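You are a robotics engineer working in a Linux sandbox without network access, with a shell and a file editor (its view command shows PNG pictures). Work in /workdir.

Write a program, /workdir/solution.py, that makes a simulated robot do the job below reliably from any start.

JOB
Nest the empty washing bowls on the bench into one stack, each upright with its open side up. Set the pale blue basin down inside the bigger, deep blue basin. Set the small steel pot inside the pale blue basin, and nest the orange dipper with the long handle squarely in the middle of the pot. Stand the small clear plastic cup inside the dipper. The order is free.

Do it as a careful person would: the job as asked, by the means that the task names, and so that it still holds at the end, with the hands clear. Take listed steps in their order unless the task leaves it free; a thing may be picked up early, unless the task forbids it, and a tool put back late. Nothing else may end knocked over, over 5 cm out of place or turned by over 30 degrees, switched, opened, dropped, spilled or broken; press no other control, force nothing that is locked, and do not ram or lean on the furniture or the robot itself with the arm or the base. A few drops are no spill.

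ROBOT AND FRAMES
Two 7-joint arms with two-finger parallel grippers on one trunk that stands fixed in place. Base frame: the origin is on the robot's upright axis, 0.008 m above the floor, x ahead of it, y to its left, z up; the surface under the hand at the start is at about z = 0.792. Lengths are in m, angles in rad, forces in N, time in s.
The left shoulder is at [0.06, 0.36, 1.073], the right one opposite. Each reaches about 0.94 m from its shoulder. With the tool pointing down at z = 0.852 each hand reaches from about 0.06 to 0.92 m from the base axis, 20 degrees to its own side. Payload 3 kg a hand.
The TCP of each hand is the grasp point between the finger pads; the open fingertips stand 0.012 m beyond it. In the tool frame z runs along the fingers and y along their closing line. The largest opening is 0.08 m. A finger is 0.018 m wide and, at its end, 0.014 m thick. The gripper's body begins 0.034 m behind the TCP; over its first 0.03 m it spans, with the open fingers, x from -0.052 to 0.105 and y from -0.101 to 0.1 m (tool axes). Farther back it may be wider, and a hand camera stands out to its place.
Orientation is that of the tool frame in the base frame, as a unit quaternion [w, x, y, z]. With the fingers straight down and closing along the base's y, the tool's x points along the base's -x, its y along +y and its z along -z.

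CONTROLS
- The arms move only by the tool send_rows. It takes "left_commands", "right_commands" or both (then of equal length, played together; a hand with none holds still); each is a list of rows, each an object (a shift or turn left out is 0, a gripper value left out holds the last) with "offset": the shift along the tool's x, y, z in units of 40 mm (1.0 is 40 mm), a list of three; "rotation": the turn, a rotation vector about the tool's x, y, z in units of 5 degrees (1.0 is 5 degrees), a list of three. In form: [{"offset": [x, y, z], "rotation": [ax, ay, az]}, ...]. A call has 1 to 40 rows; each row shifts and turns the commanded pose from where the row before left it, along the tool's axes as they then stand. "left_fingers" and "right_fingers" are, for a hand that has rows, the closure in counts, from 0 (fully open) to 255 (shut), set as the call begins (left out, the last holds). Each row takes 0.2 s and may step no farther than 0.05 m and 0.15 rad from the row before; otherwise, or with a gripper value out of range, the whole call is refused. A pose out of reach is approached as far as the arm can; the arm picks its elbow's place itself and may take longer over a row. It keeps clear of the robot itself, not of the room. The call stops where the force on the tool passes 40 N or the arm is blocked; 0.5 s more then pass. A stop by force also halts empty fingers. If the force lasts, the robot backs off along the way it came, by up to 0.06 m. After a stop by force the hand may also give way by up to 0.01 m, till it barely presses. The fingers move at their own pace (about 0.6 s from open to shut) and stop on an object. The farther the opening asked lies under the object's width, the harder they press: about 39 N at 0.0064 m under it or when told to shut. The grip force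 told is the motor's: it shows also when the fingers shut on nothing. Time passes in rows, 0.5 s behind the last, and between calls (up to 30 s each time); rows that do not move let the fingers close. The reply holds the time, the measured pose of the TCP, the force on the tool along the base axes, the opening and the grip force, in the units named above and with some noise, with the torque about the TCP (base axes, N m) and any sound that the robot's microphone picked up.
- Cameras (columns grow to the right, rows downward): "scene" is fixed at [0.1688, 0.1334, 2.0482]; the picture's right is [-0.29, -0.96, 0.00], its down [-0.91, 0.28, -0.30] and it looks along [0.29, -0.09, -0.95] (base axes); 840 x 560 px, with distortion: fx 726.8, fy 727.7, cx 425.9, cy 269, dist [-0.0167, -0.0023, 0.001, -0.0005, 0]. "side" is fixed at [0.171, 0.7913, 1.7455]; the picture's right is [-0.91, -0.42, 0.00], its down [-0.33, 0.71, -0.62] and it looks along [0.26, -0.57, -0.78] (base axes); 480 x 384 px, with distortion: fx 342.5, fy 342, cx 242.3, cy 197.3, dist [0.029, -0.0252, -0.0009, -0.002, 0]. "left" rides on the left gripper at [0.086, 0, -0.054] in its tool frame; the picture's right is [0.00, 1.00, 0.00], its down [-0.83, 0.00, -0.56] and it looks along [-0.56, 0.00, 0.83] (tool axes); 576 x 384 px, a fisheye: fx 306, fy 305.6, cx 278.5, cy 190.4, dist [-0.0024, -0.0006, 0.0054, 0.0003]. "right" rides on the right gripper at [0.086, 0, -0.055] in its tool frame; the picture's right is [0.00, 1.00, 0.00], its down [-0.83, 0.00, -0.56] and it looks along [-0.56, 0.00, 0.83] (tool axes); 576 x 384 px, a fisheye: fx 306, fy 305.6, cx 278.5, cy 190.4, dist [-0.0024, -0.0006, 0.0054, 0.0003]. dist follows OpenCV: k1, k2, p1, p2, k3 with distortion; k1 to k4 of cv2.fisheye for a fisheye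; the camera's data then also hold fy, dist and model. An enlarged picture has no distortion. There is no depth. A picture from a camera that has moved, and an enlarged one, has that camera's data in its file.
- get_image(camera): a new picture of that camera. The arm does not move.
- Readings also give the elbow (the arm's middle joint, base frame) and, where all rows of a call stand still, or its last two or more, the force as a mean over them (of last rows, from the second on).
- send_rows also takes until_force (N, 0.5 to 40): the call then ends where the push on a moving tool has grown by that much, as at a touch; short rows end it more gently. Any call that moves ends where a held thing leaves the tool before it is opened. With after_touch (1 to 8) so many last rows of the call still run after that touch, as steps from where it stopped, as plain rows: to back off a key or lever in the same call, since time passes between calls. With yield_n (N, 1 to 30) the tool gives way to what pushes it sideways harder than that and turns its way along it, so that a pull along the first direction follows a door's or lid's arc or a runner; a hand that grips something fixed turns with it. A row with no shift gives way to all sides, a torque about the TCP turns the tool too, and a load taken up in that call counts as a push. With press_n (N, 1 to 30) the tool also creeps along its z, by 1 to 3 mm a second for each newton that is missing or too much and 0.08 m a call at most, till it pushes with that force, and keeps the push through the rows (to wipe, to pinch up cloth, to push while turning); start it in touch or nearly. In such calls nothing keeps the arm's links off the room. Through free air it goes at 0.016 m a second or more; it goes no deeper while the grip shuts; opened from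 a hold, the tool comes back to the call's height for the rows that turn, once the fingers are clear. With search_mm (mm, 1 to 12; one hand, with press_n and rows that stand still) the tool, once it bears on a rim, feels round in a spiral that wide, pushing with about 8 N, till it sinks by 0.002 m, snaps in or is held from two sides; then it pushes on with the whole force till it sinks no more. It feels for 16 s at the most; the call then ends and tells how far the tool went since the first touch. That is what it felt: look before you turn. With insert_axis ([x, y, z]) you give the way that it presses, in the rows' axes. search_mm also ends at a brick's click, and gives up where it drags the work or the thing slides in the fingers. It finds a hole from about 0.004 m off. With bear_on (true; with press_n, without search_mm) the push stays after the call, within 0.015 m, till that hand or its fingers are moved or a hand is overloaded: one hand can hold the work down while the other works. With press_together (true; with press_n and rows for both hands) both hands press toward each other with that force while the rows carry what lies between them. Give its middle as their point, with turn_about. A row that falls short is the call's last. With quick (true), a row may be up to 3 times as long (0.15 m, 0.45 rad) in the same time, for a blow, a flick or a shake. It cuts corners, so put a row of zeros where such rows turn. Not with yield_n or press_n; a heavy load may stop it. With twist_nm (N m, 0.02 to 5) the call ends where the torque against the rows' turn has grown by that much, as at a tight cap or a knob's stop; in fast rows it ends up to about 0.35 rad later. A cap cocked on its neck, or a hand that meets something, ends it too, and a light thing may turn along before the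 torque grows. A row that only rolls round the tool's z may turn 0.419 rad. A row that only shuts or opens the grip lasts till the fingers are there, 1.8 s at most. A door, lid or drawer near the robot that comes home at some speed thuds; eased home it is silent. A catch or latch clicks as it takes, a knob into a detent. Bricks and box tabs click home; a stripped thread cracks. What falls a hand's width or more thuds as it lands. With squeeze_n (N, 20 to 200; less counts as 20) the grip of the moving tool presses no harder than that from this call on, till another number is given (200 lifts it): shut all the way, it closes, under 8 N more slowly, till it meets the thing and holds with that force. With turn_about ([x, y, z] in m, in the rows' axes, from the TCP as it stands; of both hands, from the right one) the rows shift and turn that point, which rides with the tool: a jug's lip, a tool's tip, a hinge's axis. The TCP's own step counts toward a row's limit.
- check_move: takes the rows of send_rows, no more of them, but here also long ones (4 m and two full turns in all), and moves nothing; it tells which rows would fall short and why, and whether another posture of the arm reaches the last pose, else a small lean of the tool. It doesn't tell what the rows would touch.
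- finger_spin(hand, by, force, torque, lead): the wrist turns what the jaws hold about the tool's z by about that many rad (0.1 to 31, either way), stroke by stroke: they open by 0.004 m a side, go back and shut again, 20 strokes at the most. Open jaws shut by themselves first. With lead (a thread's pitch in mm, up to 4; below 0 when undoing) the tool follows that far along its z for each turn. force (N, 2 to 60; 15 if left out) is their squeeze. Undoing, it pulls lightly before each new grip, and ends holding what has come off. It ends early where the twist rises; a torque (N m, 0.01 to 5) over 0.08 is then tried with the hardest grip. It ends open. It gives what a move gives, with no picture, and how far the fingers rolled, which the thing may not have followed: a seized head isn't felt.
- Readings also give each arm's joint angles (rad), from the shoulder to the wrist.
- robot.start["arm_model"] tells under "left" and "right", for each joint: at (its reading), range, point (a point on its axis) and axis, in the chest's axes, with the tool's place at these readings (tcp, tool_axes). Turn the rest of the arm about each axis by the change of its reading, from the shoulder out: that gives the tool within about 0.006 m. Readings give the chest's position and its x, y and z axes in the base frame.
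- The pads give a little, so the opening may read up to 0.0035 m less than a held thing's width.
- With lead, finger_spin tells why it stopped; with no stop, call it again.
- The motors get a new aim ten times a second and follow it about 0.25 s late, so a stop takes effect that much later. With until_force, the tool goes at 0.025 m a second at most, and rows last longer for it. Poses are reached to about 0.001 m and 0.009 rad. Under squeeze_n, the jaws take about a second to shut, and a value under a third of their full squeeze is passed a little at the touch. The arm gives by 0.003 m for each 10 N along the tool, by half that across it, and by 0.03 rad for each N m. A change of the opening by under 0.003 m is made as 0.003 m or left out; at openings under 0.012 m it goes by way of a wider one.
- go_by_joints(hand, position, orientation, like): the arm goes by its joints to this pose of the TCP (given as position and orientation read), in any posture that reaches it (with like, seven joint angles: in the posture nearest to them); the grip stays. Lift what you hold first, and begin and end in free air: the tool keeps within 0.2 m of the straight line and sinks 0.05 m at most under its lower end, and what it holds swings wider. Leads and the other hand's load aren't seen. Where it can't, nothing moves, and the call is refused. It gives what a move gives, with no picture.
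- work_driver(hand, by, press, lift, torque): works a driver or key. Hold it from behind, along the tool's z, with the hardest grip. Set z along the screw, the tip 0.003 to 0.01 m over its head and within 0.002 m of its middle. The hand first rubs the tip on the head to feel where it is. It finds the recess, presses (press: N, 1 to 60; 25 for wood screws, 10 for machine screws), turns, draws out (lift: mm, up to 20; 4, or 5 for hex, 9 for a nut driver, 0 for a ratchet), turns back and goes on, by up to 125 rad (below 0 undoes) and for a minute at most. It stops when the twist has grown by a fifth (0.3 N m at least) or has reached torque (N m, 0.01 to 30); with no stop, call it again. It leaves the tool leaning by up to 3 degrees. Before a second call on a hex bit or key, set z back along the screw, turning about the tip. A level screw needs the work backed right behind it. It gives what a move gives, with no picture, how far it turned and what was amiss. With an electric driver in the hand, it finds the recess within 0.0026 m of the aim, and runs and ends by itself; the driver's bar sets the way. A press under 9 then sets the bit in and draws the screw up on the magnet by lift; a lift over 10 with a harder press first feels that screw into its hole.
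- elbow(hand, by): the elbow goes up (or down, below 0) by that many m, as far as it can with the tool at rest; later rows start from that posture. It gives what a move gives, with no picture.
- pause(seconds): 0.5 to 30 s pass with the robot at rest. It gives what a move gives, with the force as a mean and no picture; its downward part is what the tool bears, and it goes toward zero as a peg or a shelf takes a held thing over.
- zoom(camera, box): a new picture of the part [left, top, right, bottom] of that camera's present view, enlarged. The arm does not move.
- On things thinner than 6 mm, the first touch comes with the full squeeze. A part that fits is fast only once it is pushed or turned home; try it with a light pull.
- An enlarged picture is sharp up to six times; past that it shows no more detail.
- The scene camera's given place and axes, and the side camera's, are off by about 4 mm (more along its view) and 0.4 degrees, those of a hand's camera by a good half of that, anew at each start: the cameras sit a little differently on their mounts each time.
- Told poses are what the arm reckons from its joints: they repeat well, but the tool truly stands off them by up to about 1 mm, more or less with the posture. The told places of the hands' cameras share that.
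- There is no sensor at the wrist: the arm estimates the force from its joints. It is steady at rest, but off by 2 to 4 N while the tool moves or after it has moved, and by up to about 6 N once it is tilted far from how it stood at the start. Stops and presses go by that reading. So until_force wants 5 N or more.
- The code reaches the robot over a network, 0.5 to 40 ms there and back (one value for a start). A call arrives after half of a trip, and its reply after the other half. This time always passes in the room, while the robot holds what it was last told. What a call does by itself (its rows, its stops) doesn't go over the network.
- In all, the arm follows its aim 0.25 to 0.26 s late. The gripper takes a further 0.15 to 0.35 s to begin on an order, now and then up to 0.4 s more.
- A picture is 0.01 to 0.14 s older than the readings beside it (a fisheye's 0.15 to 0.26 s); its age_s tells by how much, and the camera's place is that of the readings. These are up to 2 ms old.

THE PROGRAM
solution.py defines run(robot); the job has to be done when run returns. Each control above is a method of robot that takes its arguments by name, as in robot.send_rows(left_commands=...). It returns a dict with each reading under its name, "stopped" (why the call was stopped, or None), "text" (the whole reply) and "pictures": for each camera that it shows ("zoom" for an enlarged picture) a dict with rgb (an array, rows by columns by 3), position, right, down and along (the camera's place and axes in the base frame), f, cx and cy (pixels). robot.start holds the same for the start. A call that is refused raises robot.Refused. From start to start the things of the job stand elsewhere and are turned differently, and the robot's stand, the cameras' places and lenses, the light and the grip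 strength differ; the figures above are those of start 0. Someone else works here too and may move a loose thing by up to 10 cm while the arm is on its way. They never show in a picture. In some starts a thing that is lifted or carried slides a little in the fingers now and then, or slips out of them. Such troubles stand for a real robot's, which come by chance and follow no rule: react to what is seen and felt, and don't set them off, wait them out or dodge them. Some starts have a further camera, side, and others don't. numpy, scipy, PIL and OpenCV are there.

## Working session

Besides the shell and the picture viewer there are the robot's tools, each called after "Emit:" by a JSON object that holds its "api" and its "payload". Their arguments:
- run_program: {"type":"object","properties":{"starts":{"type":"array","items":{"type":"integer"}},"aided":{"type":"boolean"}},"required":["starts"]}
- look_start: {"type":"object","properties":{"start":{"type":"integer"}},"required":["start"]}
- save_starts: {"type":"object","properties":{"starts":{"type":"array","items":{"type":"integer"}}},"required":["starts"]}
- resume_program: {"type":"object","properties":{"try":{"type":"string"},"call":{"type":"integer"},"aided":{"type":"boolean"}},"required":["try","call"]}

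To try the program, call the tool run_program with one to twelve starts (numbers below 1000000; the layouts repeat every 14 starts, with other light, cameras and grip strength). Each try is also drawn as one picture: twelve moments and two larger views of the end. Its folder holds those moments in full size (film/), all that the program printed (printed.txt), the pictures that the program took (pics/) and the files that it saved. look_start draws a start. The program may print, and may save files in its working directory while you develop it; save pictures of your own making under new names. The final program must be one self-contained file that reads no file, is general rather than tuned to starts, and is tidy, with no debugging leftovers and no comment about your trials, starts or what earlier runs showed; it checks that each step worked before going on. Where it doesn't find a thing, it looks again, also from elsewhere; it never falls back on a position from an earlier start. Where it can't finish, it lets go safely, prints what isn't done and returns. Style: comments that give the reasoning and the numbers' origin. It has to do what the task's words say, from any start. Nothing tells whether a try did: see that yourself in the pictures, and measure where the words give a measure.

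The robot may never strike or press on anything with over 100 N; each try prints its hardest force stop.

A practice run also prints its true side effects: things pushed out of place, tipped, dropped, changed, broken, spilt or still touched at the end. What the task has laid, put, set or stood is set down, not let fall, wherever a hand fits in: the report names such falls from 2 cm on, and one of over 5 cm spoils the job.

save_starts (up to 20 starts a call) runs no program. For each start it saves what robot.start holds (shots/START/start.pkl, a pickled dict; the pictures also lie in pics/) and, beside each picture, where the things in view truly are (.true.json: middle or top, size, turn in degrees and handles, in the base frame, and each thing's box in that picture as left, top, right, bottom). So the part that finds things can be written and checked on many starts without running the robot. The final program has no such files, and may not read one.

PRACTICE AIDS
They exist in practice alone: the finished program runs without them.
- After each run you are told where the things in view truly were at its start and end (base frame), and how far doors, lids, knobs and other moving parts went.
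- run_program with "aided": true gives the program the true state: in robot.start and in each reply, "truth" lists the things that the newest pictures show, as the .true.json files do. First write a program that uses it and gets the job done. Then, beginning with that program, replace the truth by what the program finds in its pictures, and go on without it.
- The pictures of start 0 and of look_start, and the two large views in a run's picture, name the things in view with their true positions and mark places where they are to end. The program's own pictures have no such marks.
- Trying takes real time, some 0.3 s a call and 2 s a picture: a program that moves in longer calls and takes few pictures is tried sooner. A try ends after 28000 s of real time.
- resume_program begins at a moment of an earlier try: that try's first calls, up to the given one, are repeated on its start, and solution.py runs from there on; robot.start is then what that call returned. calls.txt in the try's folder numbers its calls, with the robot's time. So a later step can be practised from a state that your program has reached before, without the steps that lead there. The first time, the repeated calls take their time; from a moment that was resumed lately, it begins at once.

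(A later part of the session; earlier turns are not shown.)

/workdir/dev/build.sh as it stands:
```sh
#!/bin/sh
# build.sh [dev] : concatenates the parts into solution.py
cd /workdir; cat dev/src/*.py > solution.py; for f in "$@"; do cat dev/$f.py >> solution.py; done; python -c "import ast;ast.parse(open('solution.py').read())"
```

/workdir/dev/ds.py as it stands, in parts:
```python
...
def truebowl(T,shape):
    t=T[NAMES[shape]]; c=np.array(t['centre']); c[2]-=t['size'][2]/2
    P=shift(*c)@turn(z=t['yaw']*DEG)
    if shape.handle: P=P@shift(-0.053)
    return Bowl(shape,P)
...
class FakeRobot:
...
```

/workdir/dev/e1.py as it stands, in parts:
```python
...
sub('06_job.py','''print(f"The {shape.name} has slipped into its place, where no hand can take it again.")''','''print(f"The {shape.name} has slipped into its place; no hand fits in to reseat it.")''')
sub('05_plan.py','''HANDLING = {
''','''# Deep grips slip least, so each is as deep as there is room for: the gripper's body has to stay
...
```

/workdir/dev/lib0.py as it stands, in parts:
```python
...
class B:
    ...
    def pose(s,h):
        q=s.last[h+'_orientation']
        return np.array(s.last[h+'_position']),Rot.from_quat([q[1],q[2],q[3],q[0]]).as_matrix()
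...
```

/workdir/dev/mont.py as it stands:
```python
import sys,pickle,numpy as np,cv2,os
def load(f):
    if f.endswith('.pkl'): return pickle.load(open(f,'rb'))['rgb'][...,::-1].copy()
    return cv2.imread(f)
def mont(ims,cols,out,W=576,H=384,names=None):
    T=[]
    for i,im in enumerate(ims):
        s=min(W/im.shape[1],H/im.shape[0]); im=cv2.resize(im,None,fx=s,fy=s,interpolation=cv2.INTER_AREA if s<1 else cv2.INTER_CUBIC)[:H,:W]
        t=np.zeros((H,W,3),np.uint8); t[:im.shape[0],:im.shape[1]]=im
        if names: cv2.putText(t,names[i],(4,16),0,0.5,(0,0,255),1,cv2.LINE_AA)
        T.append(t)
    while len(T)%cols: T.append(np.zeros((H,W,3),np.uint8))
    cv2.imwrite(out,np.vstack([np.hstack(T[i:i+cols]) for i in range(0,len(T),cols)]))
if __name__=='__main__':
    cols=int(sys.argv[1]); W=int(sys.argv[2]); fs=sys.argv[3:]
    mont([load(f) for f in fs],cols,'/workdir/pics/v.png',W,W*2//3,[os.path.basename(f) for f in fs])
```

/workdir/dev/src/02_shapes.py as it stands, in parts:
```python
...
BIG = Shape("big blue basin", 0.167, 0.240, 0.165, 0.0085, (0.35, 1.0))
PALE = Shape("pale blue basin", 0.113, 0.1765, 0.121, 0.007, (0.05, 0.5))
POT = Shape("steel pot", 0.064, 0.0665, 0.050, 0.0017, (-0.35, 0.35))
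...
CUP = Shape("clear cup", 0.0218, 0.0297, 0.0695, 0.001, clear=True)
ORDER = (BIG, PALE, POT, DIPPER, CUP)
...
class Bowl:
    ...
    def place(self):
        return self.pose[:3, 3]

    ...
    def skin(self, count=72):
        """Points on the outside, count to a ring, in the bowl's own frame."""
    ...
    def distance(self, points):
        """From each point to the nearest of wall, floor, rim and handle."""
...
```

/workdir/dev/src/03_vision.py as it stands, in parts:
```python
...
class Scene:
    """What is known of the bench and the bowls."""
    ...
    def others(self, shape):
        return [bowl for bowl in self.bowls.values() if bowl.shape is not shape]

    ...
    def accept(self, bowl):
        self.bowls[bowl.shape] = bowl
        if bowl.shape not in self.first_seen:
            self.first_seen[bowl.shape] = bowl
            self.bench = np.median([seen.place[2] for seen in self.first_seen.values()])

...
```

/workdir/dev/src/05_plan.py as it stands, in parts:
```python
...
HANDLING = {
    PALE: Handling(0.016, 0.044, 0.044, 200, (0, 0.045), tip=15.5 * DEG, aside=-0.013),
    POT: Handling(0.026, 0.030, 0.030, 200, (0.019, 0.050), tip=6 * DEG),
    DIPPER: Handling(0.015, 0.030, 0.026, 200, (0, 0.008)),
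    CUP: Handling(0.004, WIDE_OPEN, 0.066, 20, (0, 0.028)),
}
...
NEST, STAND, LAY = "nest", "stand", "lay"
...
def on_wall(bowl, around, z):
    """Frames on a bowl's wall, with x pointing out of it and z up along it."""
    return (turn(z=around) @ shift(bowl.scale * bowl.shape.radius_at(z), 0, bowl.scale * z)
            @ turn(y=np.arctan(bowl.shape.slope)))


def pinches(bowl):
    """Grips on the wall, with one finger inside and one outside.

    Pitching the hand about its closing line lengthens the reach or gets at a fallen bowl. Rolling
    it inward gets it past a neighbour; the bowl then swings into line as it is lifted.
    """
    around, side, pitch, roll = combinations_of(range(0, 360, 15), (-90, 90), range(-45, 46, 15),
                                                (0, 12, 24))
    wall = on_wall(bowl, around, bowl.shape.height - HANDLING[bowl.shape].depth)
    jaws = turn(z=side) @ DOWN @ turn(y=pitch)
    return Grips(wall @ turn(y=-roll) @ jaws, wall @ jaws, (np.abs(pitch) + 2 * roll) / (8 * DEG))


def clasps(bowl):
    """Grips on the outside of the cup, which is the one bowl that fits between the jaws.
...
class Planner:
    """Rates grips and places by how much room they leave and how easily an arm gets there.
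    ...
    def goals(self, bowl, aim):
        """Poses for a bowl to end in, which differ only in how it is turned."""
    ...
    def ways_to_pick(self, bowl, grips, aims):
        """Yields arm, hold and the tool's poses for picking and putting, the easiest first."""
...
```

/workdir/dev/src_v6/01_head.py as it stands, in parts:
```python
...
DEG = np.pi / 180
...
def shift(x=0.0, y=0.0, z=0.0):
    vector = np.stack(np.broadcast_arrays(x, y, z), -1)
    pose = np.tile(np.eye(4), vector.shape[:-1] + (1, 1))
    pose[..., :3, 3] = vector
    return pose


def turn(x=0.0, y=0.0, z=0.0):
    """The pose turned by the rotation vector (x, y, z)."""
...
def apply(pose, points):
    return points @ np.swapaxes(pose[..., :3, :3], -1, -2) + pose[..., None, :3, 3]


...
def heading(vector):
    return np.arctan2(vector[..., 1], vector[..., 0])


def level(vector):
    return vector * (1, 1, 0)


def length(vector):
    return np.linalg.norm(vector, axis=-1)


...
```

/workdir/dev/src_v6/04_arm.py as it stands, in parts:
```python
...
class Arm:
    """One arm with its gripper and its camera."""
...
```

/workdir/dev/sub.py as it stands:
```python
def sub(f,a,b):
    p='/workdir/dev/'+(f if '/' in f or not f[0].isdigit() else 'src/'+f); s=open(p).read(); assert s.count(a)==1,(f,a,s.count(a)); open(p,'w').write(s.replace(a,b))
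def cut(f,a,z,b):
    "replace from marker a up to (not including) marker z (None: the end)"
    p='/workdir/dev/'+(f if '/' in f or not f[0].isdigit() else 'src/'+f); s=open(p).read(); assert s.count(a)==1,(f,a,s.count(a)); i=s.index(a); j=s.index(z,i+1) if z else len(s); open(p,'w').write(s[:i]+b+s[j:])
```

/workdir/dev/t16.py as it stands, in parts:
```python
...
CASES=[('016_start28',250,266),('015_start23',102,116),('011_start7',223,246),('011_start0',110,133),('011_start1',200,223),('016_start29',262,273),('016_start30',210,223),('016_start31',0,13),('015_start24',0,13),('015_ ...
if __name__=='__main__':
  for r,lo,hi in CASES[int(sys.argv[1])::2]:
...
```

Emit:
{"api": "run_program", "payload": {"starts": [200,201,202,203,204,205,206,207,208,209,210,211]}}

```text
start 200: the program ran to its end; ended at 259 s after 162 calls; force stops 0; side effects: none; picture: runs/049_start200/film.png
truly, at the start (base frame, m): pale blue basin middle [0.597, -0.215, 0.858], turned -94.0 degrees; big blue basin middle [0.597, 0.256, 0.881], turned -94.0 degrees; steel pot middle [0.387, -0.051, 0.818], turned -94.0 degrees; orange water dipper middle [0.368, -0.543, 0.839], turned -136.0 degrees; clear dosing cup middle [0.489, 0.722, 0.828], turned 30.0 degrees; green spout cap middle [0.81, -0.359, 1.024], turned -104.0 degrees; body wash bottle middle [0.866, -0.284, 1.544], turned -92.0 degrees
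truly, at the end (base frame, m): pale blue basin middle [0.602, 0.261, 0.862], turned -49.0 degrees; big blue basin middle [0.597, 0.256, 0.881], turned -94.0 degrees; steel pot middle [0.621, 0.281, 0.826], turned -79.0 degrees; orange water dipper middle [0.58, 0.246, 0.851], turned -139.0 degrees; clear dosing cup middle [0.62, 0.281, 0.844], turned 34.0 degrees; sponge middle [0.538, -0.662, 0.809]; crumpled tissue middle [0.624, 0.632, 0.799], its own corners [[0.628, 0.579, 0.817], [0.61, 0.558, 0.793], [0.634, 0.705, 0.793], [0.64, 0.702, 0.819]], 29% lying open
truly, parts that move: blue bench drawer slides from 0 (shut) to 330 (open) mm: 0 at the start, 0 to 0 on the way, 0 at the end

start 201: the program ran to its end; ended at 152 s after 92 calls; force stops 0; side effects: none; picture: runs/049_start201/film.png
truly, at the start (base frame, m): pale blue basin middle [0.593, -0.322, 0.874], turned -96.0 degrees; big blue basin middle [0.615, 0.148, 0.897], turned -96.0 degrees; steel pot middle [0.391, -0.149, 0.834], turned -96.0 degrees; orange water dipper middle [0.359, -0.43, 0.854], turned -96.0 degrees; clear dosing cup middle [0.558, 0.479, 0.843], turned -52.0 degrees; green spout cap middle [0.799, -0.476, 1.039], turned -106.0 degrees
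truly, at the end (base frame, m): pale blue basin middle [0.621, 0.147, 0.878], turned -67.0 degrees; big blue basin middle [0.615, 0.148, 0.897], turned -96.0 degrees; steel pot middle [0.421, -0.062, 0.834], turned -95.0 degrees; orange water dipper middle [0.359, -0.43, 0.854], turned -96.0 degrees; clear dosing cup middle [0.558, 0.479, 0.843], turned -52.0 degrees; sponge middle [0.513, -0.766, 0.824]
truly, parts that move: green bench drawer slides from 0 (shut) to 330 (open) mm: 0 at the start, 0 to 0 on the way, 0 at the end
Looking again: the steel pot is not where it was
Not done: the steel pot is not nested in the pale blue basin.
Not done: the orange dipper is not nested in the steel pot.
Not done: the clear cup is not nested in the orange dipper.

start 202: the program ran to its end; ended at 243 s after 157 calls; force stops 0; side effects: none; picture: runs/049_start202/film.png
truly, at the start (base frame, m): pale blue basin middle [0.619, -0.177, 0.872], turned -86.0 degrees; big blue basin middle [0.556, 0.29, 0.895], turned -86.0 degrees; steel pot middle [0.389, -0.043, 0.832], turned -86.0 degrees; orange water dipper middle [0.409, -0.325, 0.852], turned -86.0 degrees; clear dosing cup middle [0.427, 0.758, 0.841], turned -58.0 degrees; green spout cap middle [0.85, -0.291, 1.037], turned -96.0 degrees; conditioner bottle middle [0.865, 0.256, 1.56], turned -88.0 degrees; cream cleaner middle [0.856, 0.383, 1.565], turned -83.0 degrees; cream cleaner middle [0.848, 0.483, 1.565], turned -91.0 degrees; toilet roll middle [0.909, 0.119, 1.512], turned -98.0 degrees
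truly, at the end (base frame, m): pale blue basin middle [0.559, 0.293, 0.876], turned -25.0 degrees; big blue basin middle [0.556, 0.29, 0.895], turned -86.0 degrees; steel pot middle [0.577, 0.313, 0.84], turned -84.0 degrees; orange water dipper middle [0.551, 0.266, 0.864], turned -118.0 degrees; clear dosing cup middle [0.576, 0.313, 0.857], turned -58.0 degrees; crumpled tissue middle [0.529, 0.724, 0.813], its own corners [[0.54, 0.672, 0.83], [0.524, 0.649, 0.806], [0.528, 0.798, 0.806], [0.535, 0.795, 0.832]], 29% lying open; sponge middle [0.621, -0.628, 0.822]
truly, parts that move: yellow bench drawer slides from 0 (shut) to 330 (open) mm: 0 at the start, 0 to 0 on the way, 0 at the end; green bench drawer slides from 0 (shut) to 330 (open) mm: 0 at the start, 0 to 0 on the way, 0 at the end

start 203: the program ran to its end; ended at 309 s after 188 calls; force stops 0; side effects: none; picture: runs/049_start203/film.png
truly, at the start (base frame, m): pale blue basin middle [0.64, -0.316, 0.868], turned -87.0 degrees; big blue basin middle [0.588, 0.152, 0.891], turned -87.0 degrees; steel pot middle [0.413, -0.177, 0.828], turned -87.0 degrees; orange water dipper middle [0.426, -0.46, 0.848], turned -87.0 degrees; clear dosing cup middle [0.532, 0.498, 0.837], turned 132.0 degrees; green spout cap middle [0.868, -0.436, 1.033], turned -97.0 degrees; conditioner bottle middle [0.889, 0.254, 1.562], turned -89.0 degrees
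truly, at the end (base frame, m): pale blue basin middle [0.593, 0.153, 0.871], turned -42.0 degrees; big blue basin middle [0.588, 0.152, 0.891], turned -87.0 degrees; steel pot middle [0.612, 0.173, 0.836], turned -71.0 degrees; orange water dipper middle [0.568, 0.144, 0.86], turned -146.0 degrees; clear dosing cup middle [0.611, 0.174, 0.853], turned 148.0 degrees; crumpled tissue middle [0.563, 0.73, 0.808], its own corners [[0.573, 0.677, 0.826], [0.557, 0.654, 0.802], [0.565, 0.803, 0.802], [0.572, 0.801, 0.828]], 29% lying open
truly, parts that move: green bench drawer slides from 0 (shut) to 330 (open) mm: 0 at the start, 0 to 0 on the way, 0 at the end; yellow bench drawer slides from 0 (shut) to 330 (open) mm: 0 at the start, 0 to 0 on the way, 0 at the end; blue bench drawer slides from 0 (shut) to 330 (open) mm: 0 at the start, 0 to 0 on the way, 0 at the end
Looking again: the orange dipper is not where it was

start 204: the program ran to its end; ended at 307 s after 187 calls; force stops 0; side effects: none; picture: runs/049_start204/film.png
truly, at the start (base frame, m): pale blue basin middle [0.61, -0.215, 0.862], turned -88.0 degrees; big blue basin middle [0.567, 0.254, 0.885], turned -88.0 degrees; steel pot middle [0.386, -0.072, 0.823], turned -88.0 degrees; orange water dipper middle [0.394, -0.355, 0.843], turned -88.0 degrees; clear dosing cup middle [0.49, 0.669, 0.832], turned 25.0 degrees; green spout cap middle [0.835, -0.339, 1.028], turned -98.0 degrees; conditioner bottle middle [0.873, 0.212, 1.561], turned -90.0 degrees; cream cleaner middle [0.869, 0.34, 1.552], turned -86.0 degrees
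truly, at the end (base frame, m): pale blue basin middle [0.57, 0.254, 0.866], turned -28.0 degrees; big blue basin middle [0.567, 0.254, 0.885], turned -88.0 degrees; steel pot middle [0.589, 0.277, 0.831], turned -86.0 degrees; orange water dipper middle [0.552, 0.245, 0.855], turned -135.0 degrees; clear dosing cup middle [0.589, 0.282, 0.848], turned 27.0 degrees; crumpled tissue middle [0.557, 0.694, 0.803], its own corners [[0.566, 0.641, 0.821], [0.55, 0.618, 0.797], [0.56, 0.767, 0.797], [0.567, 0.765, 0.823]], 29% lying open; sponge middle [0.592, -0.666, 0.813]
truly, parts that move: green bench drawer slides from 0 (shut) to 330 (open) mm: 0 at the start, 0 to 0 on the way, 0 at the end; yellow bench drawer slides from 0 (shut) to 330 (open) mm: 0 at the start, 0 to 0 on the way, 0 at the end
Looking again: the steel pot is not where it was

start 205: the program ran to its end; ended at 306 s after 183 calls; force stops 0; side effects: none; picture: runs/049_start205/film.png
truly, at the start (base frame, m): pale blue basin middle [0.609, -0.209, 0.865], turned -91.0 degrees; big blue basin middle [0.587, 0.262, 0.888], turned -91.0 degrees; steel pot middle [0.332, -0.068, 0.825], turned -1.0 degrees; orange water dipper middle [0.387, -0.338, 0.845], turned -91.0 degrees; clear dosing cup middle [0.427, 0.679, 0.834], turned -127.0 degrees; green spout cap middle [0.829, -0.342, 1.03], turned -101.0 degrees; conditioner bottle middle [0.891, 0.189, 1.559], turned -93.0 degrees; cream cleaner middle [0.893, 0.316, 1.559], turned -88.0 degrees
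truly, at the end (base frame, m): pale blue basin middle [0.588, 0.263, 0.868], turned -30.0 degrees; big blue basin middle [0.587, 0.262, 0.888], turned -91.0 degrees; steel pot middle [0.605, 0.282, 0.833], turned -1.0 degrees; orange water dipper middle [0.575, 0.237, 0.857], turned -123.0 degrees; clear dosing cup middle [0.602, 0.281, 0.85], turned -128.0 degrees; sponge middle [0.571, -0.658, 0.815]; crumpled tissue middle [0.597, 0.684, 0.805], its own corners [[0.604, 0.631, 0.823], [0.587, 0.609, 0.799], [0.603, 0.758, 0.799], [0.61, 0.754, 0.825]], 29% lying open
truly, parts that move: green bench drawer slides from 0 (shut) to 330 (open) mm: 0 at the start, 0 to 0 on the way, 0 at the end; yellow bench drawer slides from 0 (shut) to 330 (open) mm: 0 at the start, 0 to 0 on the way, 0 at the end
Looking again: the steel pot is not where it was

start 206: the program ran to its end; ended at 245 s after 157 calls; force stops 0; side effects: none; picture: runs/049_start206/film.png
truly, at the start (base frame, m): pale blue basin middle [0.603, -0.115, 0.864], turned -86.0 degrees; big blue basin middle [0.542, 0.352, 0.887], turned -86.0 degrees; steel pot middle [0.374, 0.02, 0.824], turned -86.0 degrees; orange water dipper middle [0.393, -0.263, 0.844], turned -86.0 degrees; clear dosing cup middle [0.325, 0.711, 0.833], turned 15.0 degrees
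truly, at the end (base frame, m): pale blue basin middle [0.541, 0.354, 0.868], turned -8.0 degrees; big blue basin middle [0.542, 0.352, 0.887], turned -86.0 degrees; steel pot middle [0.555, 0.377, 0.832], turned -83.0 degrees; orange water dipper middle [0.54, 0.325, 0.856], turned -105.0 degrees; clear dosing cup middle [0.553, 0.376, 0.849], turned -15.0 degrees; sponge middle [0.603, -0.566, 0.814]; crumpled tissue middle [0.518, 0.749, 0.804], its own corners [[0.529, 0.697, 0.822], [0.514, 0.674, 0.798], [0.518, 0.823, 0.798], [0.525, 0.82, 0.824]], 29% lying open
truly, parts that move: green bench drawer slides from 0 (shut) to 330 (open) mm: 0 at the start, 0 to 0 on the way, 0 at the end; blue bench drawer slides from 0 (shut) to 330 (open) mm: 0 at the start, 0 to 0 on the way, 0 at the end; yellow bench drawer slides from 0 (shut) to 330 (open) mm: 0 at the start, 0 to 0 on the way, 0 at the end

start 207: the program ran to its end; ended at 249 s after 157 calls; force stops 0; side effects: none; picture: runs/049_start207/film.png
truly, at the start (base frame, m): pale blue basin middle [0.656, -0.189, 0.864], turned -92.0 degrees; big blue basin middle [0.643, 0.282, 0.887], turned -92.0 degrees; steel pot middle [0.441, -0.031, 0.825], turned -92.0 degrees; orange water dipper middle [0.431, -0.314, 0.845], turned -92.0 degrees; clear dosing cup middle [0.576, 0.646, 0.834], turned -46.0 degrees; green spout cap middle [0.873, -0.327, 1.03], turned -102.0 degrees; spray bottle trigger middle [0.987, -0.147, 1.024], turned to -0.0 degrees (shut 0.0, open 20.0); washing-up liquid middle [0.873, -0.327, 0.911], turned -102.0 degrees; body wash bottle middle [0.927, -0.246, 1.548], turned -91.0 degrees; body wash bottle middle [0.925, -0.334, 1.548],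 turned -92.0 degrees
truly, at the end (base frame, m): pale blue basin middle [0.647, 0.274, 0.868], turned -48.0 degrees; big blue basin middle [0.643, 0.282, 0.887], turned -92.0 degrees; steel pot middle [0.665, 0.292, 0.833], turned -88.0 degrees; orange water dipper middle [0.642, 0.245, 0.857], turned -113.0 degrees; clear dosing cup middle [0.661, 0.295, 0.85], turned -46.0 degrees; sponge middle [0.609, -0.638, 0.815]
truly, parts that move: spray bottle trigger turns from 0 (shut) to 20 (open) degrees: -0 at the start, -0 to -0 on the way, -0 at the end; green bench drawer slides from 0 (shut) to 330 (open) mm: 0 at the start, 0 to 0 on the way, 0 at the end; blue bench drawer slides from 0 (shut) to 330 (open) mm: 0 at the start, 0 to 0 on the way, 0 at the end; yellow bench drawer slides from 0 (shut) to 330 (open) mm: 0 at the start, 0 to 0 on the way, 0 at the end

start 208: the program ran to its end; ended at 251 s after 156 calls; force stops 0; side effects: none; picture: runs/049_start208/film.png
truly, at the start (base frame, m): pale blue basin middle [0.613, -0.168, 0.872], turned -89.0 degrees; big blue basin middle [0.578, 0.302, 0.895], turned -89.0 degrees; steel pot middle [0.391, -0.021, 0.832], turned -89.0 degrees; orange water dipper middle [0.394, -0.304, 0.852], turned -89.0 degrees; clear dosing cup middle [0.473, 0.616, 0.841], turned 61.0 degrees; green spout cap middle [0.836, -0.296, 1.037], turned -99.0 degrees
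truly, at the end (base frame, m): pale blue basin middle [0.581, 0.302, 0.876], turned -28.0 degrees; big blue basin middle [0.578, 0.302, 0.895], turned -89.0 degrees; steel pot middle [0.595, 0.323, 0.84], turned -73.0 degrees; orange water dipper middle [0.578, 0.274, 0.864], turned -107.0 degrees; clear dosing cup middle [0.592, 0.328, 0.857], turned 58.0 degrees; sponge middle [0.588, -0.618, 0.822]; crumpled tissue middle [0.576, 0.718, 0.812], its own corners [[0.584, 0.665, 0.83], [0.567, 0.643, 0.806], [0.58, 0.792, 0.806], [0.587, 0.789, 0.832]], 29% lying open
truly, parts that move: green bench drawer slides from 0 (shut) to 330 (open) mm: 0 at the start, 0 to 0 on the way, 0 at the end; yellow bench drawer slides from 0 (shut) to 330 (open) mm: 0 at the start, 0 to 0 on the way, 0 at the end

start 209: the program ran to its end; ended at 332 s after 206 calls; force stops 0; side effects: none; picture: runs/049_start209/film.png
truly, at the start (base frame, m): pale blue basin middle [0.593, -0.216, 0.865], turned -94.0 degrees; big blue basin middle [0.598, 0.255, 0.888], turned -94.0 degrees; steel pot middle [0.385, -0.05, 0.825], turned -94.0 degrees; orange water dipper middle [0.472, -0.502, 0.845], turned -21.0 degrees; clear dosing cup middle [0.429, 0.694, 0.834], turned -141.0 degrees; green spout cap middle [0.805, -0.362, 1.03], turned -104.0 degrees; washing-up liquid middle [0.805, -0.362, 0.911], turned -104.0 degrees; conditioner bottle middle [0.898, 0.172, 1.56], turned -96.0 degrees; toilet roll middle [0.922, 0.03, 1.506], turned -106.0 degrees; spray bottle trigger middle [0.926, -0.187, 1.024], turned to -0.0 degrees (shut 0.0, open 20.0)
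truly, at the end (base frame, m): pale blue basin middle [0.605, 0.255, 0.868], turned -65.0 degrees; big blue basin middle [0.598, 0.255, 0.888], turned -94.0 degrees; steel pot middle [0.622, 0.273, 0.833], turned -76.0 degrees; orange water dipper middle [0.583, 0.238, 0.857], turned -139.0 degrees; clear dosing cup middle [0.622, 0.272, 0.85], turned -142.0 degrees; sponge middle [0.529, -0.662, 0.815]
truly, parts that move: spray bottle trigger turns from 0 (shut) to 20 (open) degrees: -0 at the start, -0 to -0 on the way, -0 at the end; green bench drawer slides from 0 (shut) to 330 (open) mm: 0 at the start, 0 to 0 on the way, 0 at the end
Looking again: the right hand did not arrive: stopped in row 14 (right hand): the held thing left the tool; the commanded pose is now the measured one
Looking again: the orange dipper is not in the fingers

start 210: the program ran to its end; ended at 253 s after 161 calls; force stops 0; side effects: none; picture: runs/049_start210/film.png
truly, at the start (base frame, m): pale blue basin middle [0.619, -0.2, 0.857], turned -88.0 degrees; big blue basin middle [0.57, 0.268, 0.881], turned -88.0 degrees; steel pot middle [0.393, -0.059, 0.818], turned -88.0 degrees; orange water dipper middle [0.404, -0.342, 0.838], turned -88.0 degrees; clear dosing cup middle [0.375, 0.569, 0.827], turned 25.0 degrees; green spout cap middle [0.846, -0.321, 1.023], turned -98.0 degrees; body wash bottle middle [0.891, -0.162, 1.546], turned -86.0 degrees
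truly, at the end (base frame, m): pale blue basin middle [0.57, 0.267, 0.861], turned -28.0 degrees; big blue basin middle [0.57, 0.268, 0.881], turned -88.0 degrees; steel pot middle [0.588, 0.287, 0.826], turned -68.0 degrees; orange water dipper middle [0.546, 0.254, 0.85], turned -141.0 degrees; clear dosing cup middle [0.587, 0.287, 0.843], turned 29.0 degrees; crumpled tissue middle [0.554, 0.723, 0.798], its own corners [[0.564, 0.67, 0.816], [0.548, 0.648, 0.792], [0.556, 0.797, 0.792], [0.563, 0.794, 0.818]], 29% lying open; sponge middle [0.607, -0.651, 0.808]

start 211: the program ran to its end; ended at 357 s after 238 calls; force stops 0; side effects: none; picture: runs/049_start211/film.png
truly, at the start (base frame, m): pale blue basin middle [0.65, -0.328, 0.868], turned -95.0 degrees; big blue basin middle [0.737, 0.189, 0.891], turned -4.0 degrees; steel pot middle [0.445, -0.158, 0.828], turned -95.0 degrees; orange water dipper middle [0.419, -0.44, 0.848], turned -95.0 degrees; clear dosing cup middle [0.64, 0.562, 0.837], turned 118.0 degrees
truly, at the end (base frame, m): pale blue basin middle [0.741, 0.189, 0.872], turned -86.0 degrees; big blue basin middle [0.737, 0.189, 0.891], turned -4.0 degrees; steel pot middle [0.761, 0.206, 0.836], turned -90.0 degrees; orange water dipper middle [0.728, 0.165, 0.86], turned -126.0 degrees; clear dosing cup middle [0.758, 0.208, 0.853], turned 122.0 degrees; sponge middle [0.579, -0.773, 0.818]
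truly, parts that move: green bench drawer slides from 0 (shut) to 330 (open) mm: 0 at the start, 0 to 0 on the way, 0 at the end; yellow bench drawer slides from 0 (shut) to 330 (open) mm: 0 at the start, 0 to 0 on the way, 0 at the end; blue bench drawer slides from 0 (shut) to 330 (open) mm: 0 at the start, 0 to 0 on the way, 0 at the end; spray bottle trigger turns from 0 (shut) to 20 (open) degrees: -0 at the start, -0 to -0 on the way, -0 at the end
```

View /workdir/runs/049_start201/film.png

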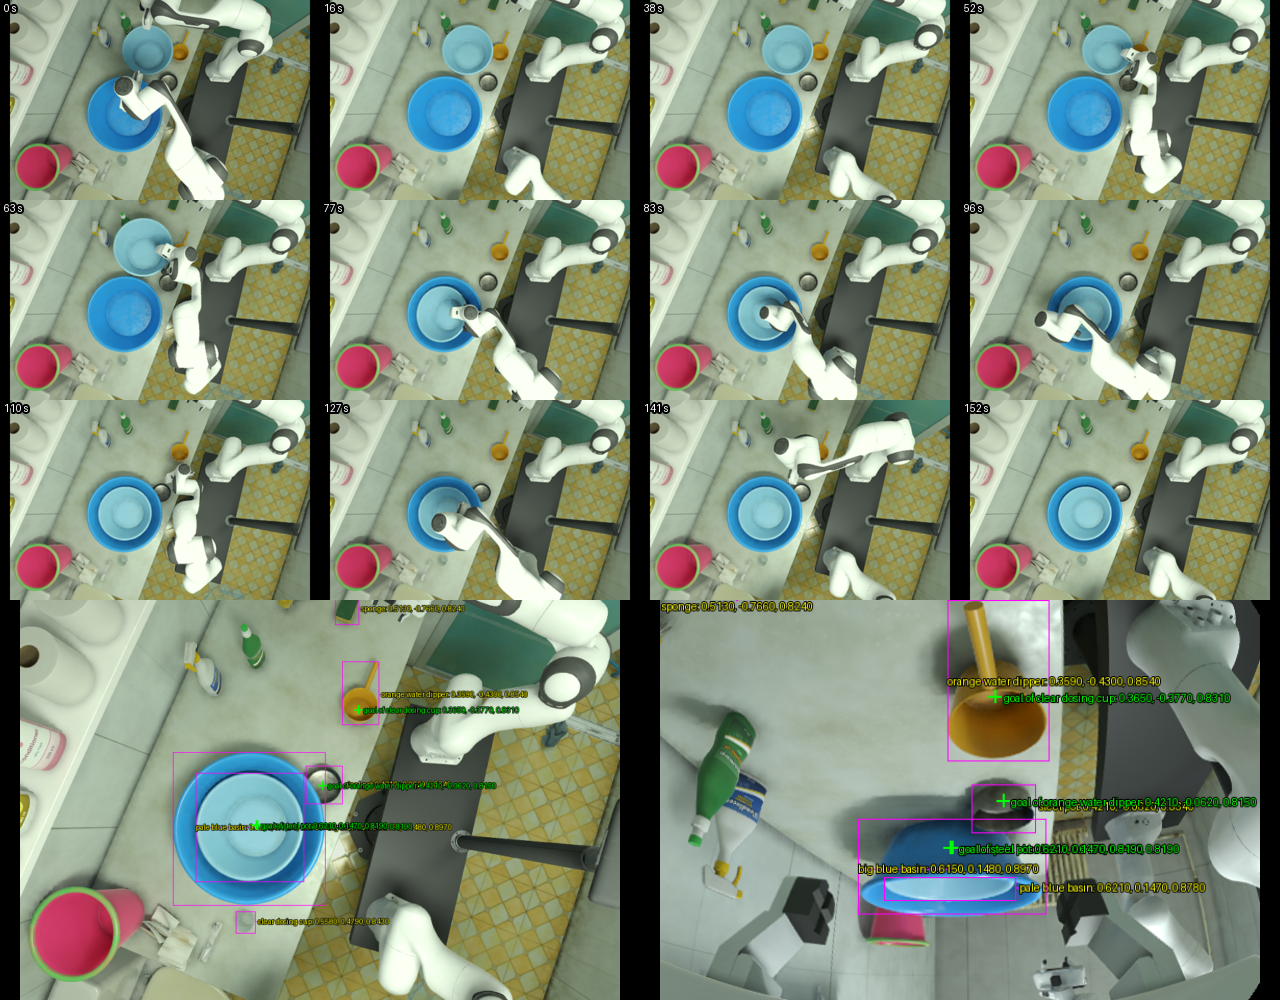

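```bash
cd /workdir && tail -45 runs/049_start201/calls.txt | cut -c1-150; ls runs/049_start201 runs/049_start201/pics | head -60; ls dev
```

```text
48 71.5 s send_rows
49 72.5 s pause
50 72.5 s get_image
51 73.5 s pause
52 73.5 s get_image
53 77.0 s send_rows
54 78.7 s send_rows
55 80.0 s send_rows
56 83.2 s send_rows
57 84.7 s send_rows
58 87.8 s send_rows
59 90.5 s send_rows
60 92.5 s send_rows
61 93.5 s pause
62 93.5 s get_image
63 95.0 s send_rows
64 96.0 s pause
65 96.0 s get_image
66 99.0 s check_move
67 101.0 s send_rows
68 104.6 s send_rows
69 105.6 s pause
70 105.6 s get_image
71 109.4 s send_rows
72 110.4 s pause
73 110.4 s get_image
74 111.9 s send_rows
75 115.4 s send_rows
76 120.3 s send_rows
77 122.4 s send_rows
78 123.5 s pause
79 123.5 s get_image
80 127.2 s send_rows
81 128.2 s pause
82 128.2 s get_image
83 132.3 s send_rows
84 134.1 s go_by_joints
85 137.4 s send_rows
86 138.4 s pause
87 138.4 s get_image
88 141.4 s send_rows
89 142.4 s pause
90 142.4 s get_image
91 151.0 s send_rows
92 152.0 s go_by_joints
runs/049_start201:
calls.txt
film
film.png
pics
printed.txt
solution.py

runs/049_start201/pics:
000_left.json
000_left.png
000_right.json
000_right.png
000_scene.json
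000_scene.png
000_side.json
000_side.png
006_left.json
006_left.png
009_left.json
009_left.png
016_right.json
016_right.png
019_right.json
019_right.png
028_left.json
028_left.png
031_left.json
031_left.png
039_left.json
039_left.png
041_right.json
041_right.png
059_left.json
059_left.png
061_right.json
061_right.png
074_left.json
074_left.png
078_left.json
078_left.png
084_left.json
084_left.png
088_left.json
088_left.png
095_left.json
095_left.png
099_left.json
099_left.png
105_right.json
105_right.png
109_right.json
109_right.png
build.sh
cam.py
cupset.py
drop.py
ds.py
e1.py
e2.py
e3.py
e4.py
e5.py
e6.py
holds.py
jmax.sh
lg.sh
lib0.py
low.sh
mont.py
quiet.py
rim.py
rows.pkl
src
src_v1
src_v2
src_v3
src_v4_sunk
src_v5_sunk
src_v6
sub.py
t1.py
t10.py
t11.py
t12.py
t13.py
t14.py
t15.py
t16.py
t17.py
t18.py
t19.py
t2.py
t20.py
t21.py
t22.py
t23.py
t24.py
t3.py
t4.py
t5.py
t6.py
t7.py
t8.py
t9.py
tcarry.py
tcarry_pale.py
tcarry_pot.py
tpark.py
wrap.py
```

```bash
cd /workdir/dev && grep -l "ways_to_pick" *.py; ls -t t*.py | head -8; for f in $(grep -l "ways_to_pick" *.py | head -8); do echo "== $f"; head -c 1800 $f; done | head -150
```

```text
t24.py
t23.py
t22.py
t21.py
t20.py
t19.py
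tcarry.py
t18.py
```

```bash
cd /workdir/dev && grep -l "Planner\|planner" *.py; cat ds.py | head -60; ls ../shots | head -30; for f in t22.py t23.py t24.py; do echo "== $f"; head -c 700 $f; done
```

```text
e1.py
t18.py
t19.py
t20.py
tcarry_pale.py
import glob,pickle,time,sys,os
import numpy as np,cv2
exec(''.join(open(f).read() for f in sorted(glob.glob('/workdir/dev/src/*.py'))))
from mont import mont
def tilt_of(pose): return np.arccos(np.clip(pose[2, 2], -1, 1))
NAMES={BIG:'big blue basin',PALE:'pale blue basin',POT:'steel pot',DIPPER:'orange water dipper',CUP:'clear dosing cup'}
def tool_of(st,h):
    q=st[h+'_orientation']; T=shift(*st[h+'_position']); T[:3,:3]=Rotation.from_quat([*q[1:],q[0]]).as_matrix(); return T
def loadview(f,mount=None):
    p=pickle.load(open(f,'rb')); st=p['state']
    h=min(('left','right'),key=lambda h:np.linalg.norm(np.array(st[h+'_position'])-p['position']))
    v=View(p,tool_of(st,h),st[h+'_opening'],mount[h] if mount else (0,0,0)); v.hand=h; v.truth=p.get('truth'); v.tool=tool_of(st,h); return v
def truebowl(T,shape):
    t=T[NAMES[shape]]; c=np.array(t['centre']); c[2]-=t['size'][2]/2
    P=shift(*c)@turn(z=t['yaw']*DEG)
    if shape.handle: P=P@shift(-0.053)
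    return Bowl(shape,P)
def overlay(v,bowls,s=2,mask=True):
    im=v.picture['rgb'][...,::-1].copy()
    if mask: im[~v.open_view]//=2
    im=cv2.resize(im,None,fx=s,fy=s,interpolation=cv2.INTER_CUBIC)
    for b in bowls:
        P,_,vis=outline(b.shape,b.local(v.eye[None]),48)
        W=apply(b.pose,P[0]*b.scale)[vis[0]]
        for u in np.stack(v.pixels(W),-1):
            if np.all(np.abs(u)<5000): cv2.circle(im,tuple(np.round((u+.5)*s-.5).astype(int).tolist()),2,(0,0,255),-1)
    return im

def startviews(d):
    import json,re
    out={}
    for h in('left','right'):
        p=json.load(open(f'{d}/pics/000_{h}.json')); p['rgb']=cv2.imread(f'{d}/pics/000_{h}.png')[...,::-1]
        out[h]=p
    return out

def centre_of(b,T):
    t=T[NAMES[b.shape]]; return apply(b.pose,np.array([[0.053 if b.shape.handle else 0,0,t['size'][2]/2]]))[0]
def cerr(b,T):
    t=T[NAMES[b.shape]]
    return f"{b.shape.name[:6]} err {np.round((centre_of(b,T)-t['centre'])*1000,1)} tilt {tilt_of(b.pose)/DEG:.1f}/{t['tilt']} s {b.scale:.3f} m {b.match:.2f}"

def runviews(d):
    if not os.path.isdir(d): d='/workdir/runs/'+d
    pn=[f for f in sorted(glob.glob(d+'/pics/*.png')) if not os.path.basename(f).startswith('000')]
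    P=[]
    for f,g in zip(sorted(glob.glob(d+'/v*.pkl')),pn):
        p=pickle.load(open(f,'rb')); p['rgb']=np.ascontiguousarray(cv2.imread(g)[...,::-1]); P.append(p)
    def mk(p,m=(0,0,0)):
        h=p['camera']; v=View(p,tool_of(p['state'],h),p['state'][h+'_opening'],m); v.truth=p['truth']; v.hand=h; return v
    M={h:mount_error([mk(p) for p in [p for p in P if p['camera']==h][:2]]) for h in('left','right')}
    class D(dict):
        def __missing__(s,n): s[n]=mk([p for p in P if p['n']==n][0],M[[p for p in P if p['n']==n][0]['camera']]); return s[n]
    out=D(); out.ns=[p['n'] for p in P]; out.M=M
    return out

class FakeRobot:
    class Refused(Exception): pass
    def __init__(s): s.start=pickle.load(open('/workdir/shots/0/start.pkl','rb'))
    def check_move(s,**k): return {'text':'ok'}
0
1
10
11
12
13
14
15
16
17
18
19
2
3
4
5
6
7
8
9
== t22.py
import glob,re,numpy as np,collections
D=collections.defaultdict(list)
for f in glob.glob('/workdir/runs/03[0-7]*/log.txt'):
    L=[l for l in open(f) if ' pic ' not in l and 'search' not in l]
    for i,l in enumerate(L):
        if 'until_force' in l and i>4 and 'look_at_load' in L[i-3] and L[i-4].startswith('#') and L[i-1].startswith('#'):
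            p=[np.array(re.search(r'\[([^\]]*)\]',x).group(1).split(),float) for x in (L[i-4],L[i-1],l)]
            D[L[i-3].split()[1]].append([np.hypot(*(p[1]-p[0])[:2]),abs(p[1]-p[0])[2],p[0][2]-p[2][2]])
np.set_printoptions(suppress=True,precision=1)
for k,v in D.items(): v=np.array(v)*1000; print(k,len(v),'xy',np.percentile(v[:,0],[50,90,100]),'z'== t23.py
import glob,re,numpy as np,collections
C=collections.Counter(); n=0
for f in sorted(glob.glob('/workdir/runs/*/log.txt')):
    s=open(f).read(); P=[np.array(m.split(),float) for m in re.findall(r'(?:track|find) big bl at \[([^\]]*)\]',s)]
    if len(P)<2: continue
    n+=1
    d=np.hypot(*(P[-1]-P[0])[:2])
    hook='development only' in open(f.replace('log.txt','solution.py')).read()
    if d>.015: print(f.split('/')[-2],round(d,3),'hook' if hook else 'NATURAL',end='; ')
    for m in set(re.findall(r'again: the ([a-z ]*) (?:has been moved|is not where it was$)',s,re.M)): C[m]+=1
print('\n',n,C)
== t24.py
from ds import *
import re
np.set_printoptions(suppress=True,precision=3,linewidth=200)
big=Bowl(BIG,np.eye(4)); pale=Bowl(PALE,shift(z=FLOOR)); pot=Bowl(POT,shift(-POT_OFFSET,0,2*FLOOR))
for depth in (.015,.02,.025,.028):
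    hold=on_wall(pot,0.,POT.height-depth)@turn(z=90*DEG)@DOWN
    print(depth,'self',room(pot.pose@hold[None],hand_points(.03),[pot]),[(t,round(float(room(pot.pose@tipped(pot,hold,t*DEG,0)[None],hand_points(.02),[big,pale])[0]),4)) for t in (0,4,6,8,10)])
for f in sorted(glob.glob('/workdir/runs/*/log.txt')):
    if 'development only' in open(f.replace('log.txt','solution.py')).read(): continue
    L=open(f).read().split('\n'); sh=None
    for i,l in enumerate(L):
        
```

```bash
cd /workdir/dev && ls ../shots/0 ../shots/0/pics; python - <<'EOF'
import json,glob
print(open(glob.glob('/workdir/shots/0/pics/*scene*.true.json')[0]).read()[:1200])
EOF
grep -h "truly, at the start" -r /workdir/runs/049*/printed.txt | head -2
```

```text
../shots/0:
pics
start.pkl

../shots/0/pics:
000_left.json
000_left.png
000_left.true.json
000_right.json
000_right.png
000_right.true.json
000_scene.json
000_scene.png
000_scene.true.json
000_side.json
000_side.png
000_side.true.json
{"time_s": 0.0, "things": [{"name": "pale blue basin", "centre": [0.619, -0.2, 0.857], "size": [0.371, 0.371, 0.131], "yaw": -88.0, "tilt": 0, "foot_top_z": [0.792, 0.923], "box": [428, 75, 637, 272]}, {"name": "big blue basin", "centre": [0.57, 0.268, 0.881], "size": [0.505, 0.505, 0.178], "yaw": -88.0, "tilt": 0, "foot_top_z": [0.792, 0.97], "box": [104, 123, 387, 428]}, {"name": "steel pot", "centre": [0.393, -0.059, 0.818], "size": [0.138, 0.135, 0.052], "yaw": -88.0, "tilt": 0, "foot_top_z": [0.792, 0.844], "box": [450, 287, 531, 369]}, {"name": "orange water dipper", "centre": [0.404, -0.342, 0.838], "size": [0.235, 0.125, 0.092], "yaw": -88.0, "tilt": 0, "foot_top_z": [0.792, 0.884], "box": [580, 240, 713, 317]}, {"name": "clear dosing cup", "centre": [0.375, 0.569, 0.827], "size": [0.062, 0.06, 0.07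], "yaw": 25.0, "tilt": 0, "foot_top_z": [0.792, 0.862], "box": [101, 430, 152, 470]}, {"name": "green spout cap", "centre": [0.846, -0.321, 1.023], "size": [0.021, 0.021, 0.012], "yaw": -98.0, "tilt": 0, "foot_top_z": [1.017, 1.029], "box": [553, -4, 567, 11]}, {"name": "washing-up liquid", "centre": [0.846, -0.321, 0.904], "size": [0.078, 0.05, 0.225], "yaw": -98.0, "tilt": 0, 
```

```bash
cd /workdir/dev && cat > tplan.py <<'EOF'
from ds import *
import json,collections
from multiprocessing import Pool
np.set_printoptions(suppress=True,precision=3,linewidth=200)
def layout(n):
    T={}
    for f in glob.glob(f'/workdir/shots/{n}/pics/*.true.json'):
        for t in json.load(open(f))['things']: T[t['name']]=t
    return {s:truebowl(T,s) for s in ORDER}
R=FakeRobot(); arms=[Arm(R,'left'),Arm(R,'right')]
def case(a):
    n,k,seed=a; shape=ORDER[k]; g=np.random.default_rng(seed*1000+n*10+k)
    B=layout(n); sc=Scene(); sc.bench=B[BIG].place[2]
    for b in B.values(): sc.accept(b)
    pl=Planner(sc,arms)
    for s in ORDER[1:k]: sc.bowls[s]=replace(B[s],pose=pl.goals(B[s],NEST)[0])
    b0=B[shape]
    while True:
        toward=heading(B[BIG].place-b0.place)
        ang=toward+g.normal()*0.6 if seed%2 else g.uniform(0,7)
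        d=g.uniform(0.05,0.10)
        b=replace(b0,pose=shift(d*np.cos(ang),d*np.sin(ang))@b0.pose@turn(z=g.normal()*0.3))
        P=apply(b.pose,b.skin())
        if min(o.distance(P).min() for o in sc.others(shape))>0.002 and min(b.distance(apply(o.pose,o.skin())).min() for o in sc.others(shape))>0.002: break
    sc.bowls[shape]=b
    grips=clasps(b) if shape is CUP else pinches(b)
    t=time.process_time()
    for aims in ((NEST,),(STAND,),(LAY,)):
        w=next(pl.ways_to_pick(b,grips,aims),None)
        if w: break
    r=length(level(b.place-B[BIG].place))
    return k,n,round(r,3),(aims[0] if w else 'NONE'),(np.round(w[2][:3,2],2),round(shape.height-w[1][2,3],3)) if w else None,time.process_time()-t
if __name__=='__main__':
    ks=[int(c) for c in sys.argv[1]]; N=int(sys.argv[2])
    with Pool(2) as p: res=p.map(case,[(n,k,s) for k in ks for n in range(14) for s in range(N)])
    for k in ks:
        rr=[r for r in res if r[0]==k]
        print(ORDER[k].name,collections.Counter(r[3] for r in rr),'t',round(np.mean([r[5] for r in rr]),1),'depths',collections.Counter(r[4][1] for r in rr if r[4]))
        print('  none',sorted((float(r[2]),r[1]) for r in rr if r[3]=='NONE'),' min ok r',min(r[2] for r in rr if r[3]!='NONE'))
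EOF
OMP_NUM_THREADS=1 timeout 560 python tplan.py 1234 6
```

```text
pale blue basin Counter({'nest': 84}) t 1.8 depths Counter({np.float64(0.016): 84})
  none []  min ok r 0.403
steel pot Counter({'nest': 79, 'NONE': 5}) t 2.0 depths Counter({np.float64(0.026): 79})
  none [(0.276, 2), (0.276, 4), (0.282, 11), (0.282, 13), (0.286, 6)]  min ok r 0.288
orange dipper Counter({'nest': 83, 'stand': 1}) t 1.7 depths Counter({np.float64(0.015): 84})
  none []  min ok r 0.485
clear cup Counter({'nest': 74, 'stand': 10}) t 1.9 depths Counter({np.float64(0.004): 64, np.float64(0.005): 11, np.float64(0.006): 9})
  none []  min ok r 0.246
```

```bash
cd /workdir/dev && python - <<'EOF'
from sub import *
sub('05_plan.py','''    wall = on_wall(bowl, around, bowl.shape.height - HANDLING[bowl.shape].depth)
''','''    # A leaning hand's body comes nearer to the rim, and leaves room for 15 mm of depth only.
    depth = HANDLING[bowl.shape].depth
    if bowl.shape is POT:
        depth = np.where((pitch == 0) & (roll == 0), depth, 0.015)
    wall = on_wall(bowl, around, bowl.shape.height - depth)
''')
EOF
cat > tplan2.py <<'EOF'
from tplan import *
def case2(a):
    n,k,r,az=a; shape=ORDER[k]
    B=layout(n); sc=Scene(); sc.bench=B[BIG].place[2]
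    for b in B.values(): sc.accept(b)
    pl=Planner(sc,arms)
    for s in ORDER[1:k]: sc.bowls[s]=replace(B[s],pose=pl.goals(B[s],NEST)[0])
    ang=heading(B[shape].place-B[BIG].place)+az*DEG
    b=sc.bowls[shape]=replace(B[shape],pose=shift(*B[BIG].place)@shift(r*np.cos(ang),r*np.sin(ang)))
    grips=clasps(b) if shape is CUP else pinches(b)
    for aims in ((NEST,),(STAND,),(LAY,)):
        w=next(pl.ways_to_pick(b,grips,aims),None)
        if w: return f"{aims[0][0]}{w[0].side[0]}{np.arccos(-w[2][2,2])/DEG:.0f}"
    return '---'
if __name__=='__main__':
  with Pool(2) as p:
    for k,rs in((2,(.258,.27,.285)),(4,(.228,.24,.26))):
        for r in rs:
            print(k,r,*p.map(case2,[(n,k,r,az) for n in (1,5,6,10,11) for az in (-15,0,15)]))
EOF
OMP_NUM_THREADS=1 timeout 560 python tplan2.py
```

```text
2 0.258 --- --- --- --- --- --- --- --- --- --- --- --- --- --- ---
2 0.27 nl15 nl15 nl15 nr15 nr15 nr15 nl15 nl15 nl15 nl15 nl15 nl15 nl15 nl15 nl15
2 0.285 nl15 nl15 nl15 nl15 nl15 nl15 nl15 nl15 nl15 nl15 nl15 nl15 nl15 nl15 nl15
4 0.228 sl50 sl50 sl50 sl50 sl50 sl50 sl50 sl50 sl50 sl50 sl50 sl50 sl50 sl50 sl50
4 0.24 sl50 sl50 sl50 sl50 sl50 sl50 sl50 sl50 sl50 sl50 sl50 sl50 sl50 sl50 sl50
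4 0.26 sl40 sl40 sl40 sl40 sl40 sl40 sl40 sl40 sl40 sl40 sl40 sl40 sl40 sl40 sl40
```

```bash
cd /workdir/dev && python - <<'EOF'
from sub import *
cut('05_plan.py',"    # A leaning hand's body comes nearer","    wall = on_wall(bowl, around, bowl.shape.height - depth)",'''    depth = HANDLING[bowl.shape].depth
    if bowl.shape is not PALE:  # whose rolled rim leaves no choice
        # The body's edge, 32 mm from the axis, sinks toward the rim as the hand leans. Down to
        # 8 mm of depth the whole pad still bears on the wall.
        depth = np.clip(HANDLING[POT].depth - 0.032 * (np.abs(pitch) + roll), 0.008, depth)
''')
EOF
OMP_NUM_THREADS=1 timeout 560 python tplan2.py; OMP_NUM_THREADS=1 timeout 400 python tplan.py 23 6
```

```text
2 0.258 nl30 nl30 nl30 nr30 nr30 nr30 nr30 nr30 nr30 nl30 nl30 nl30 nl30 nl30 nl30
2 0.27 nl15 nl30 nl30 nl30 nl30 nr30 nl30 nl30 nl30 nl30 nl30 nl30 nl30 nl30 nl30
2 0.285 nl15 nl15 nl15 nl15 nl15 nl15 nl15 nl15 nl15 nl15 nl15 nl15 nl15 nl15 nl15
4 0.228 sl50 sl50 sl50 sl50 sl50 sl50 sl50 sl50 sl50 sl50 sl50 sl50 sl50 sl50 sl50
4 0.24 sl50 sl50 sl50 sl50 sl50 sl50 sl50 sl50 sl50 sl50 sl50 sl50 sl50 sl50 sl50
4 0.26 sl40 sl40 sl40 sl40 sl40 sl40 sl40 sl40 sl40 sl40 sl40 sl40 sl40 sl40 sl40
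steel pot Counter({'nest': 84}) t 2.0 depths Counter({np.float64(0.026): 73, np.float64(0.018): 9, np.float64(0.009): 2})
  none []  min ok r 0.276
orange dipper Counter({'nest': 84}) t 2.0 depths Counter({np.float64(0.015): 80, np.float64(0.008): 2, np.float64(0.011): 1, np.float64(0.013): 1})
  none []  min ok r 0.485
```

```bash
cd /workdir && dev/build.sh wrap && cat dev/lg.sh
```

```text
#!/bin/sh
# lg.sh RUN FROM TO
awk -v a="$2" -v b="$3" '/^#/{n=substr($1,2)+0} n>=a&&n<=b' /workdir/runs/$1/log.txt | grep -v " pic " | sed "s/'squeeze_n'/sq/; s/'until_force'/uf/; s/'left_fingers'/f/; s/'right_fingers'/f/; s/the force on the tool changed.*/TOUCH/; s/  */ /g" | cut -c1-160
```

Emit:
{"api": "run_program", "payload": {"starts": [201], "aided": true}}

```text
start 201: the program ran to its end; ended at 384 s after 219 calls; force stops 0; side effects: none; picture: runs/050_start201/film.png
truly, at the start (base frame, m): pale blue basin middle [0.593, -0.322, 0.874], turned -96.0 degrees; big blue basin middle [0.615, 0.148, 0.897], turned -96.0 degrees; steel pot middle [0.391, -0.149, 0.834], turned -96.0 degrees; orange water dipper middle [0.359, -0.43, 0.854], turned -96.0 degrees; clear dosing cup middle [0.558, 0.479, 0.843], turned -52.0 degrees; green spout cap middle [0.799, -0.476, 1.039], turned -106.0 degrees
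truly, at the end (base frame, m): pale blue basin middle [0.662, 0.147, 0.878], turned -49.0 degrees; big blue basin middle [0.639, 0.15, 0.897], turned -97.0 degrees; steel pot middle [0.681, 0.164, 0.842], turned -82.0 degrees; orange water dipper middle [0.637, 0.134, 0.866], turned -146.0 degrees; clear dosing cup middle [0.681, 0.166, 0.859], turned -52.0 degrees; sponge middle [0.513, -0.766, 0.824]
truly, parts that move: green bench drawer slides from 0 (shut) to 330 (open) mm: 0 at the start, 0 to 0 on the way, 0 at the end; spray bottle trigger turns from 0 (shut) to 20 (open) degrees: -0 at the start, -0 to -0 on the way, -0 at the end
#94 FELL basin tilt 0 r 0.02 up 0.07 m 0.73  err [-1.1 -1.6  3. ] | steel pot is not where it was
```

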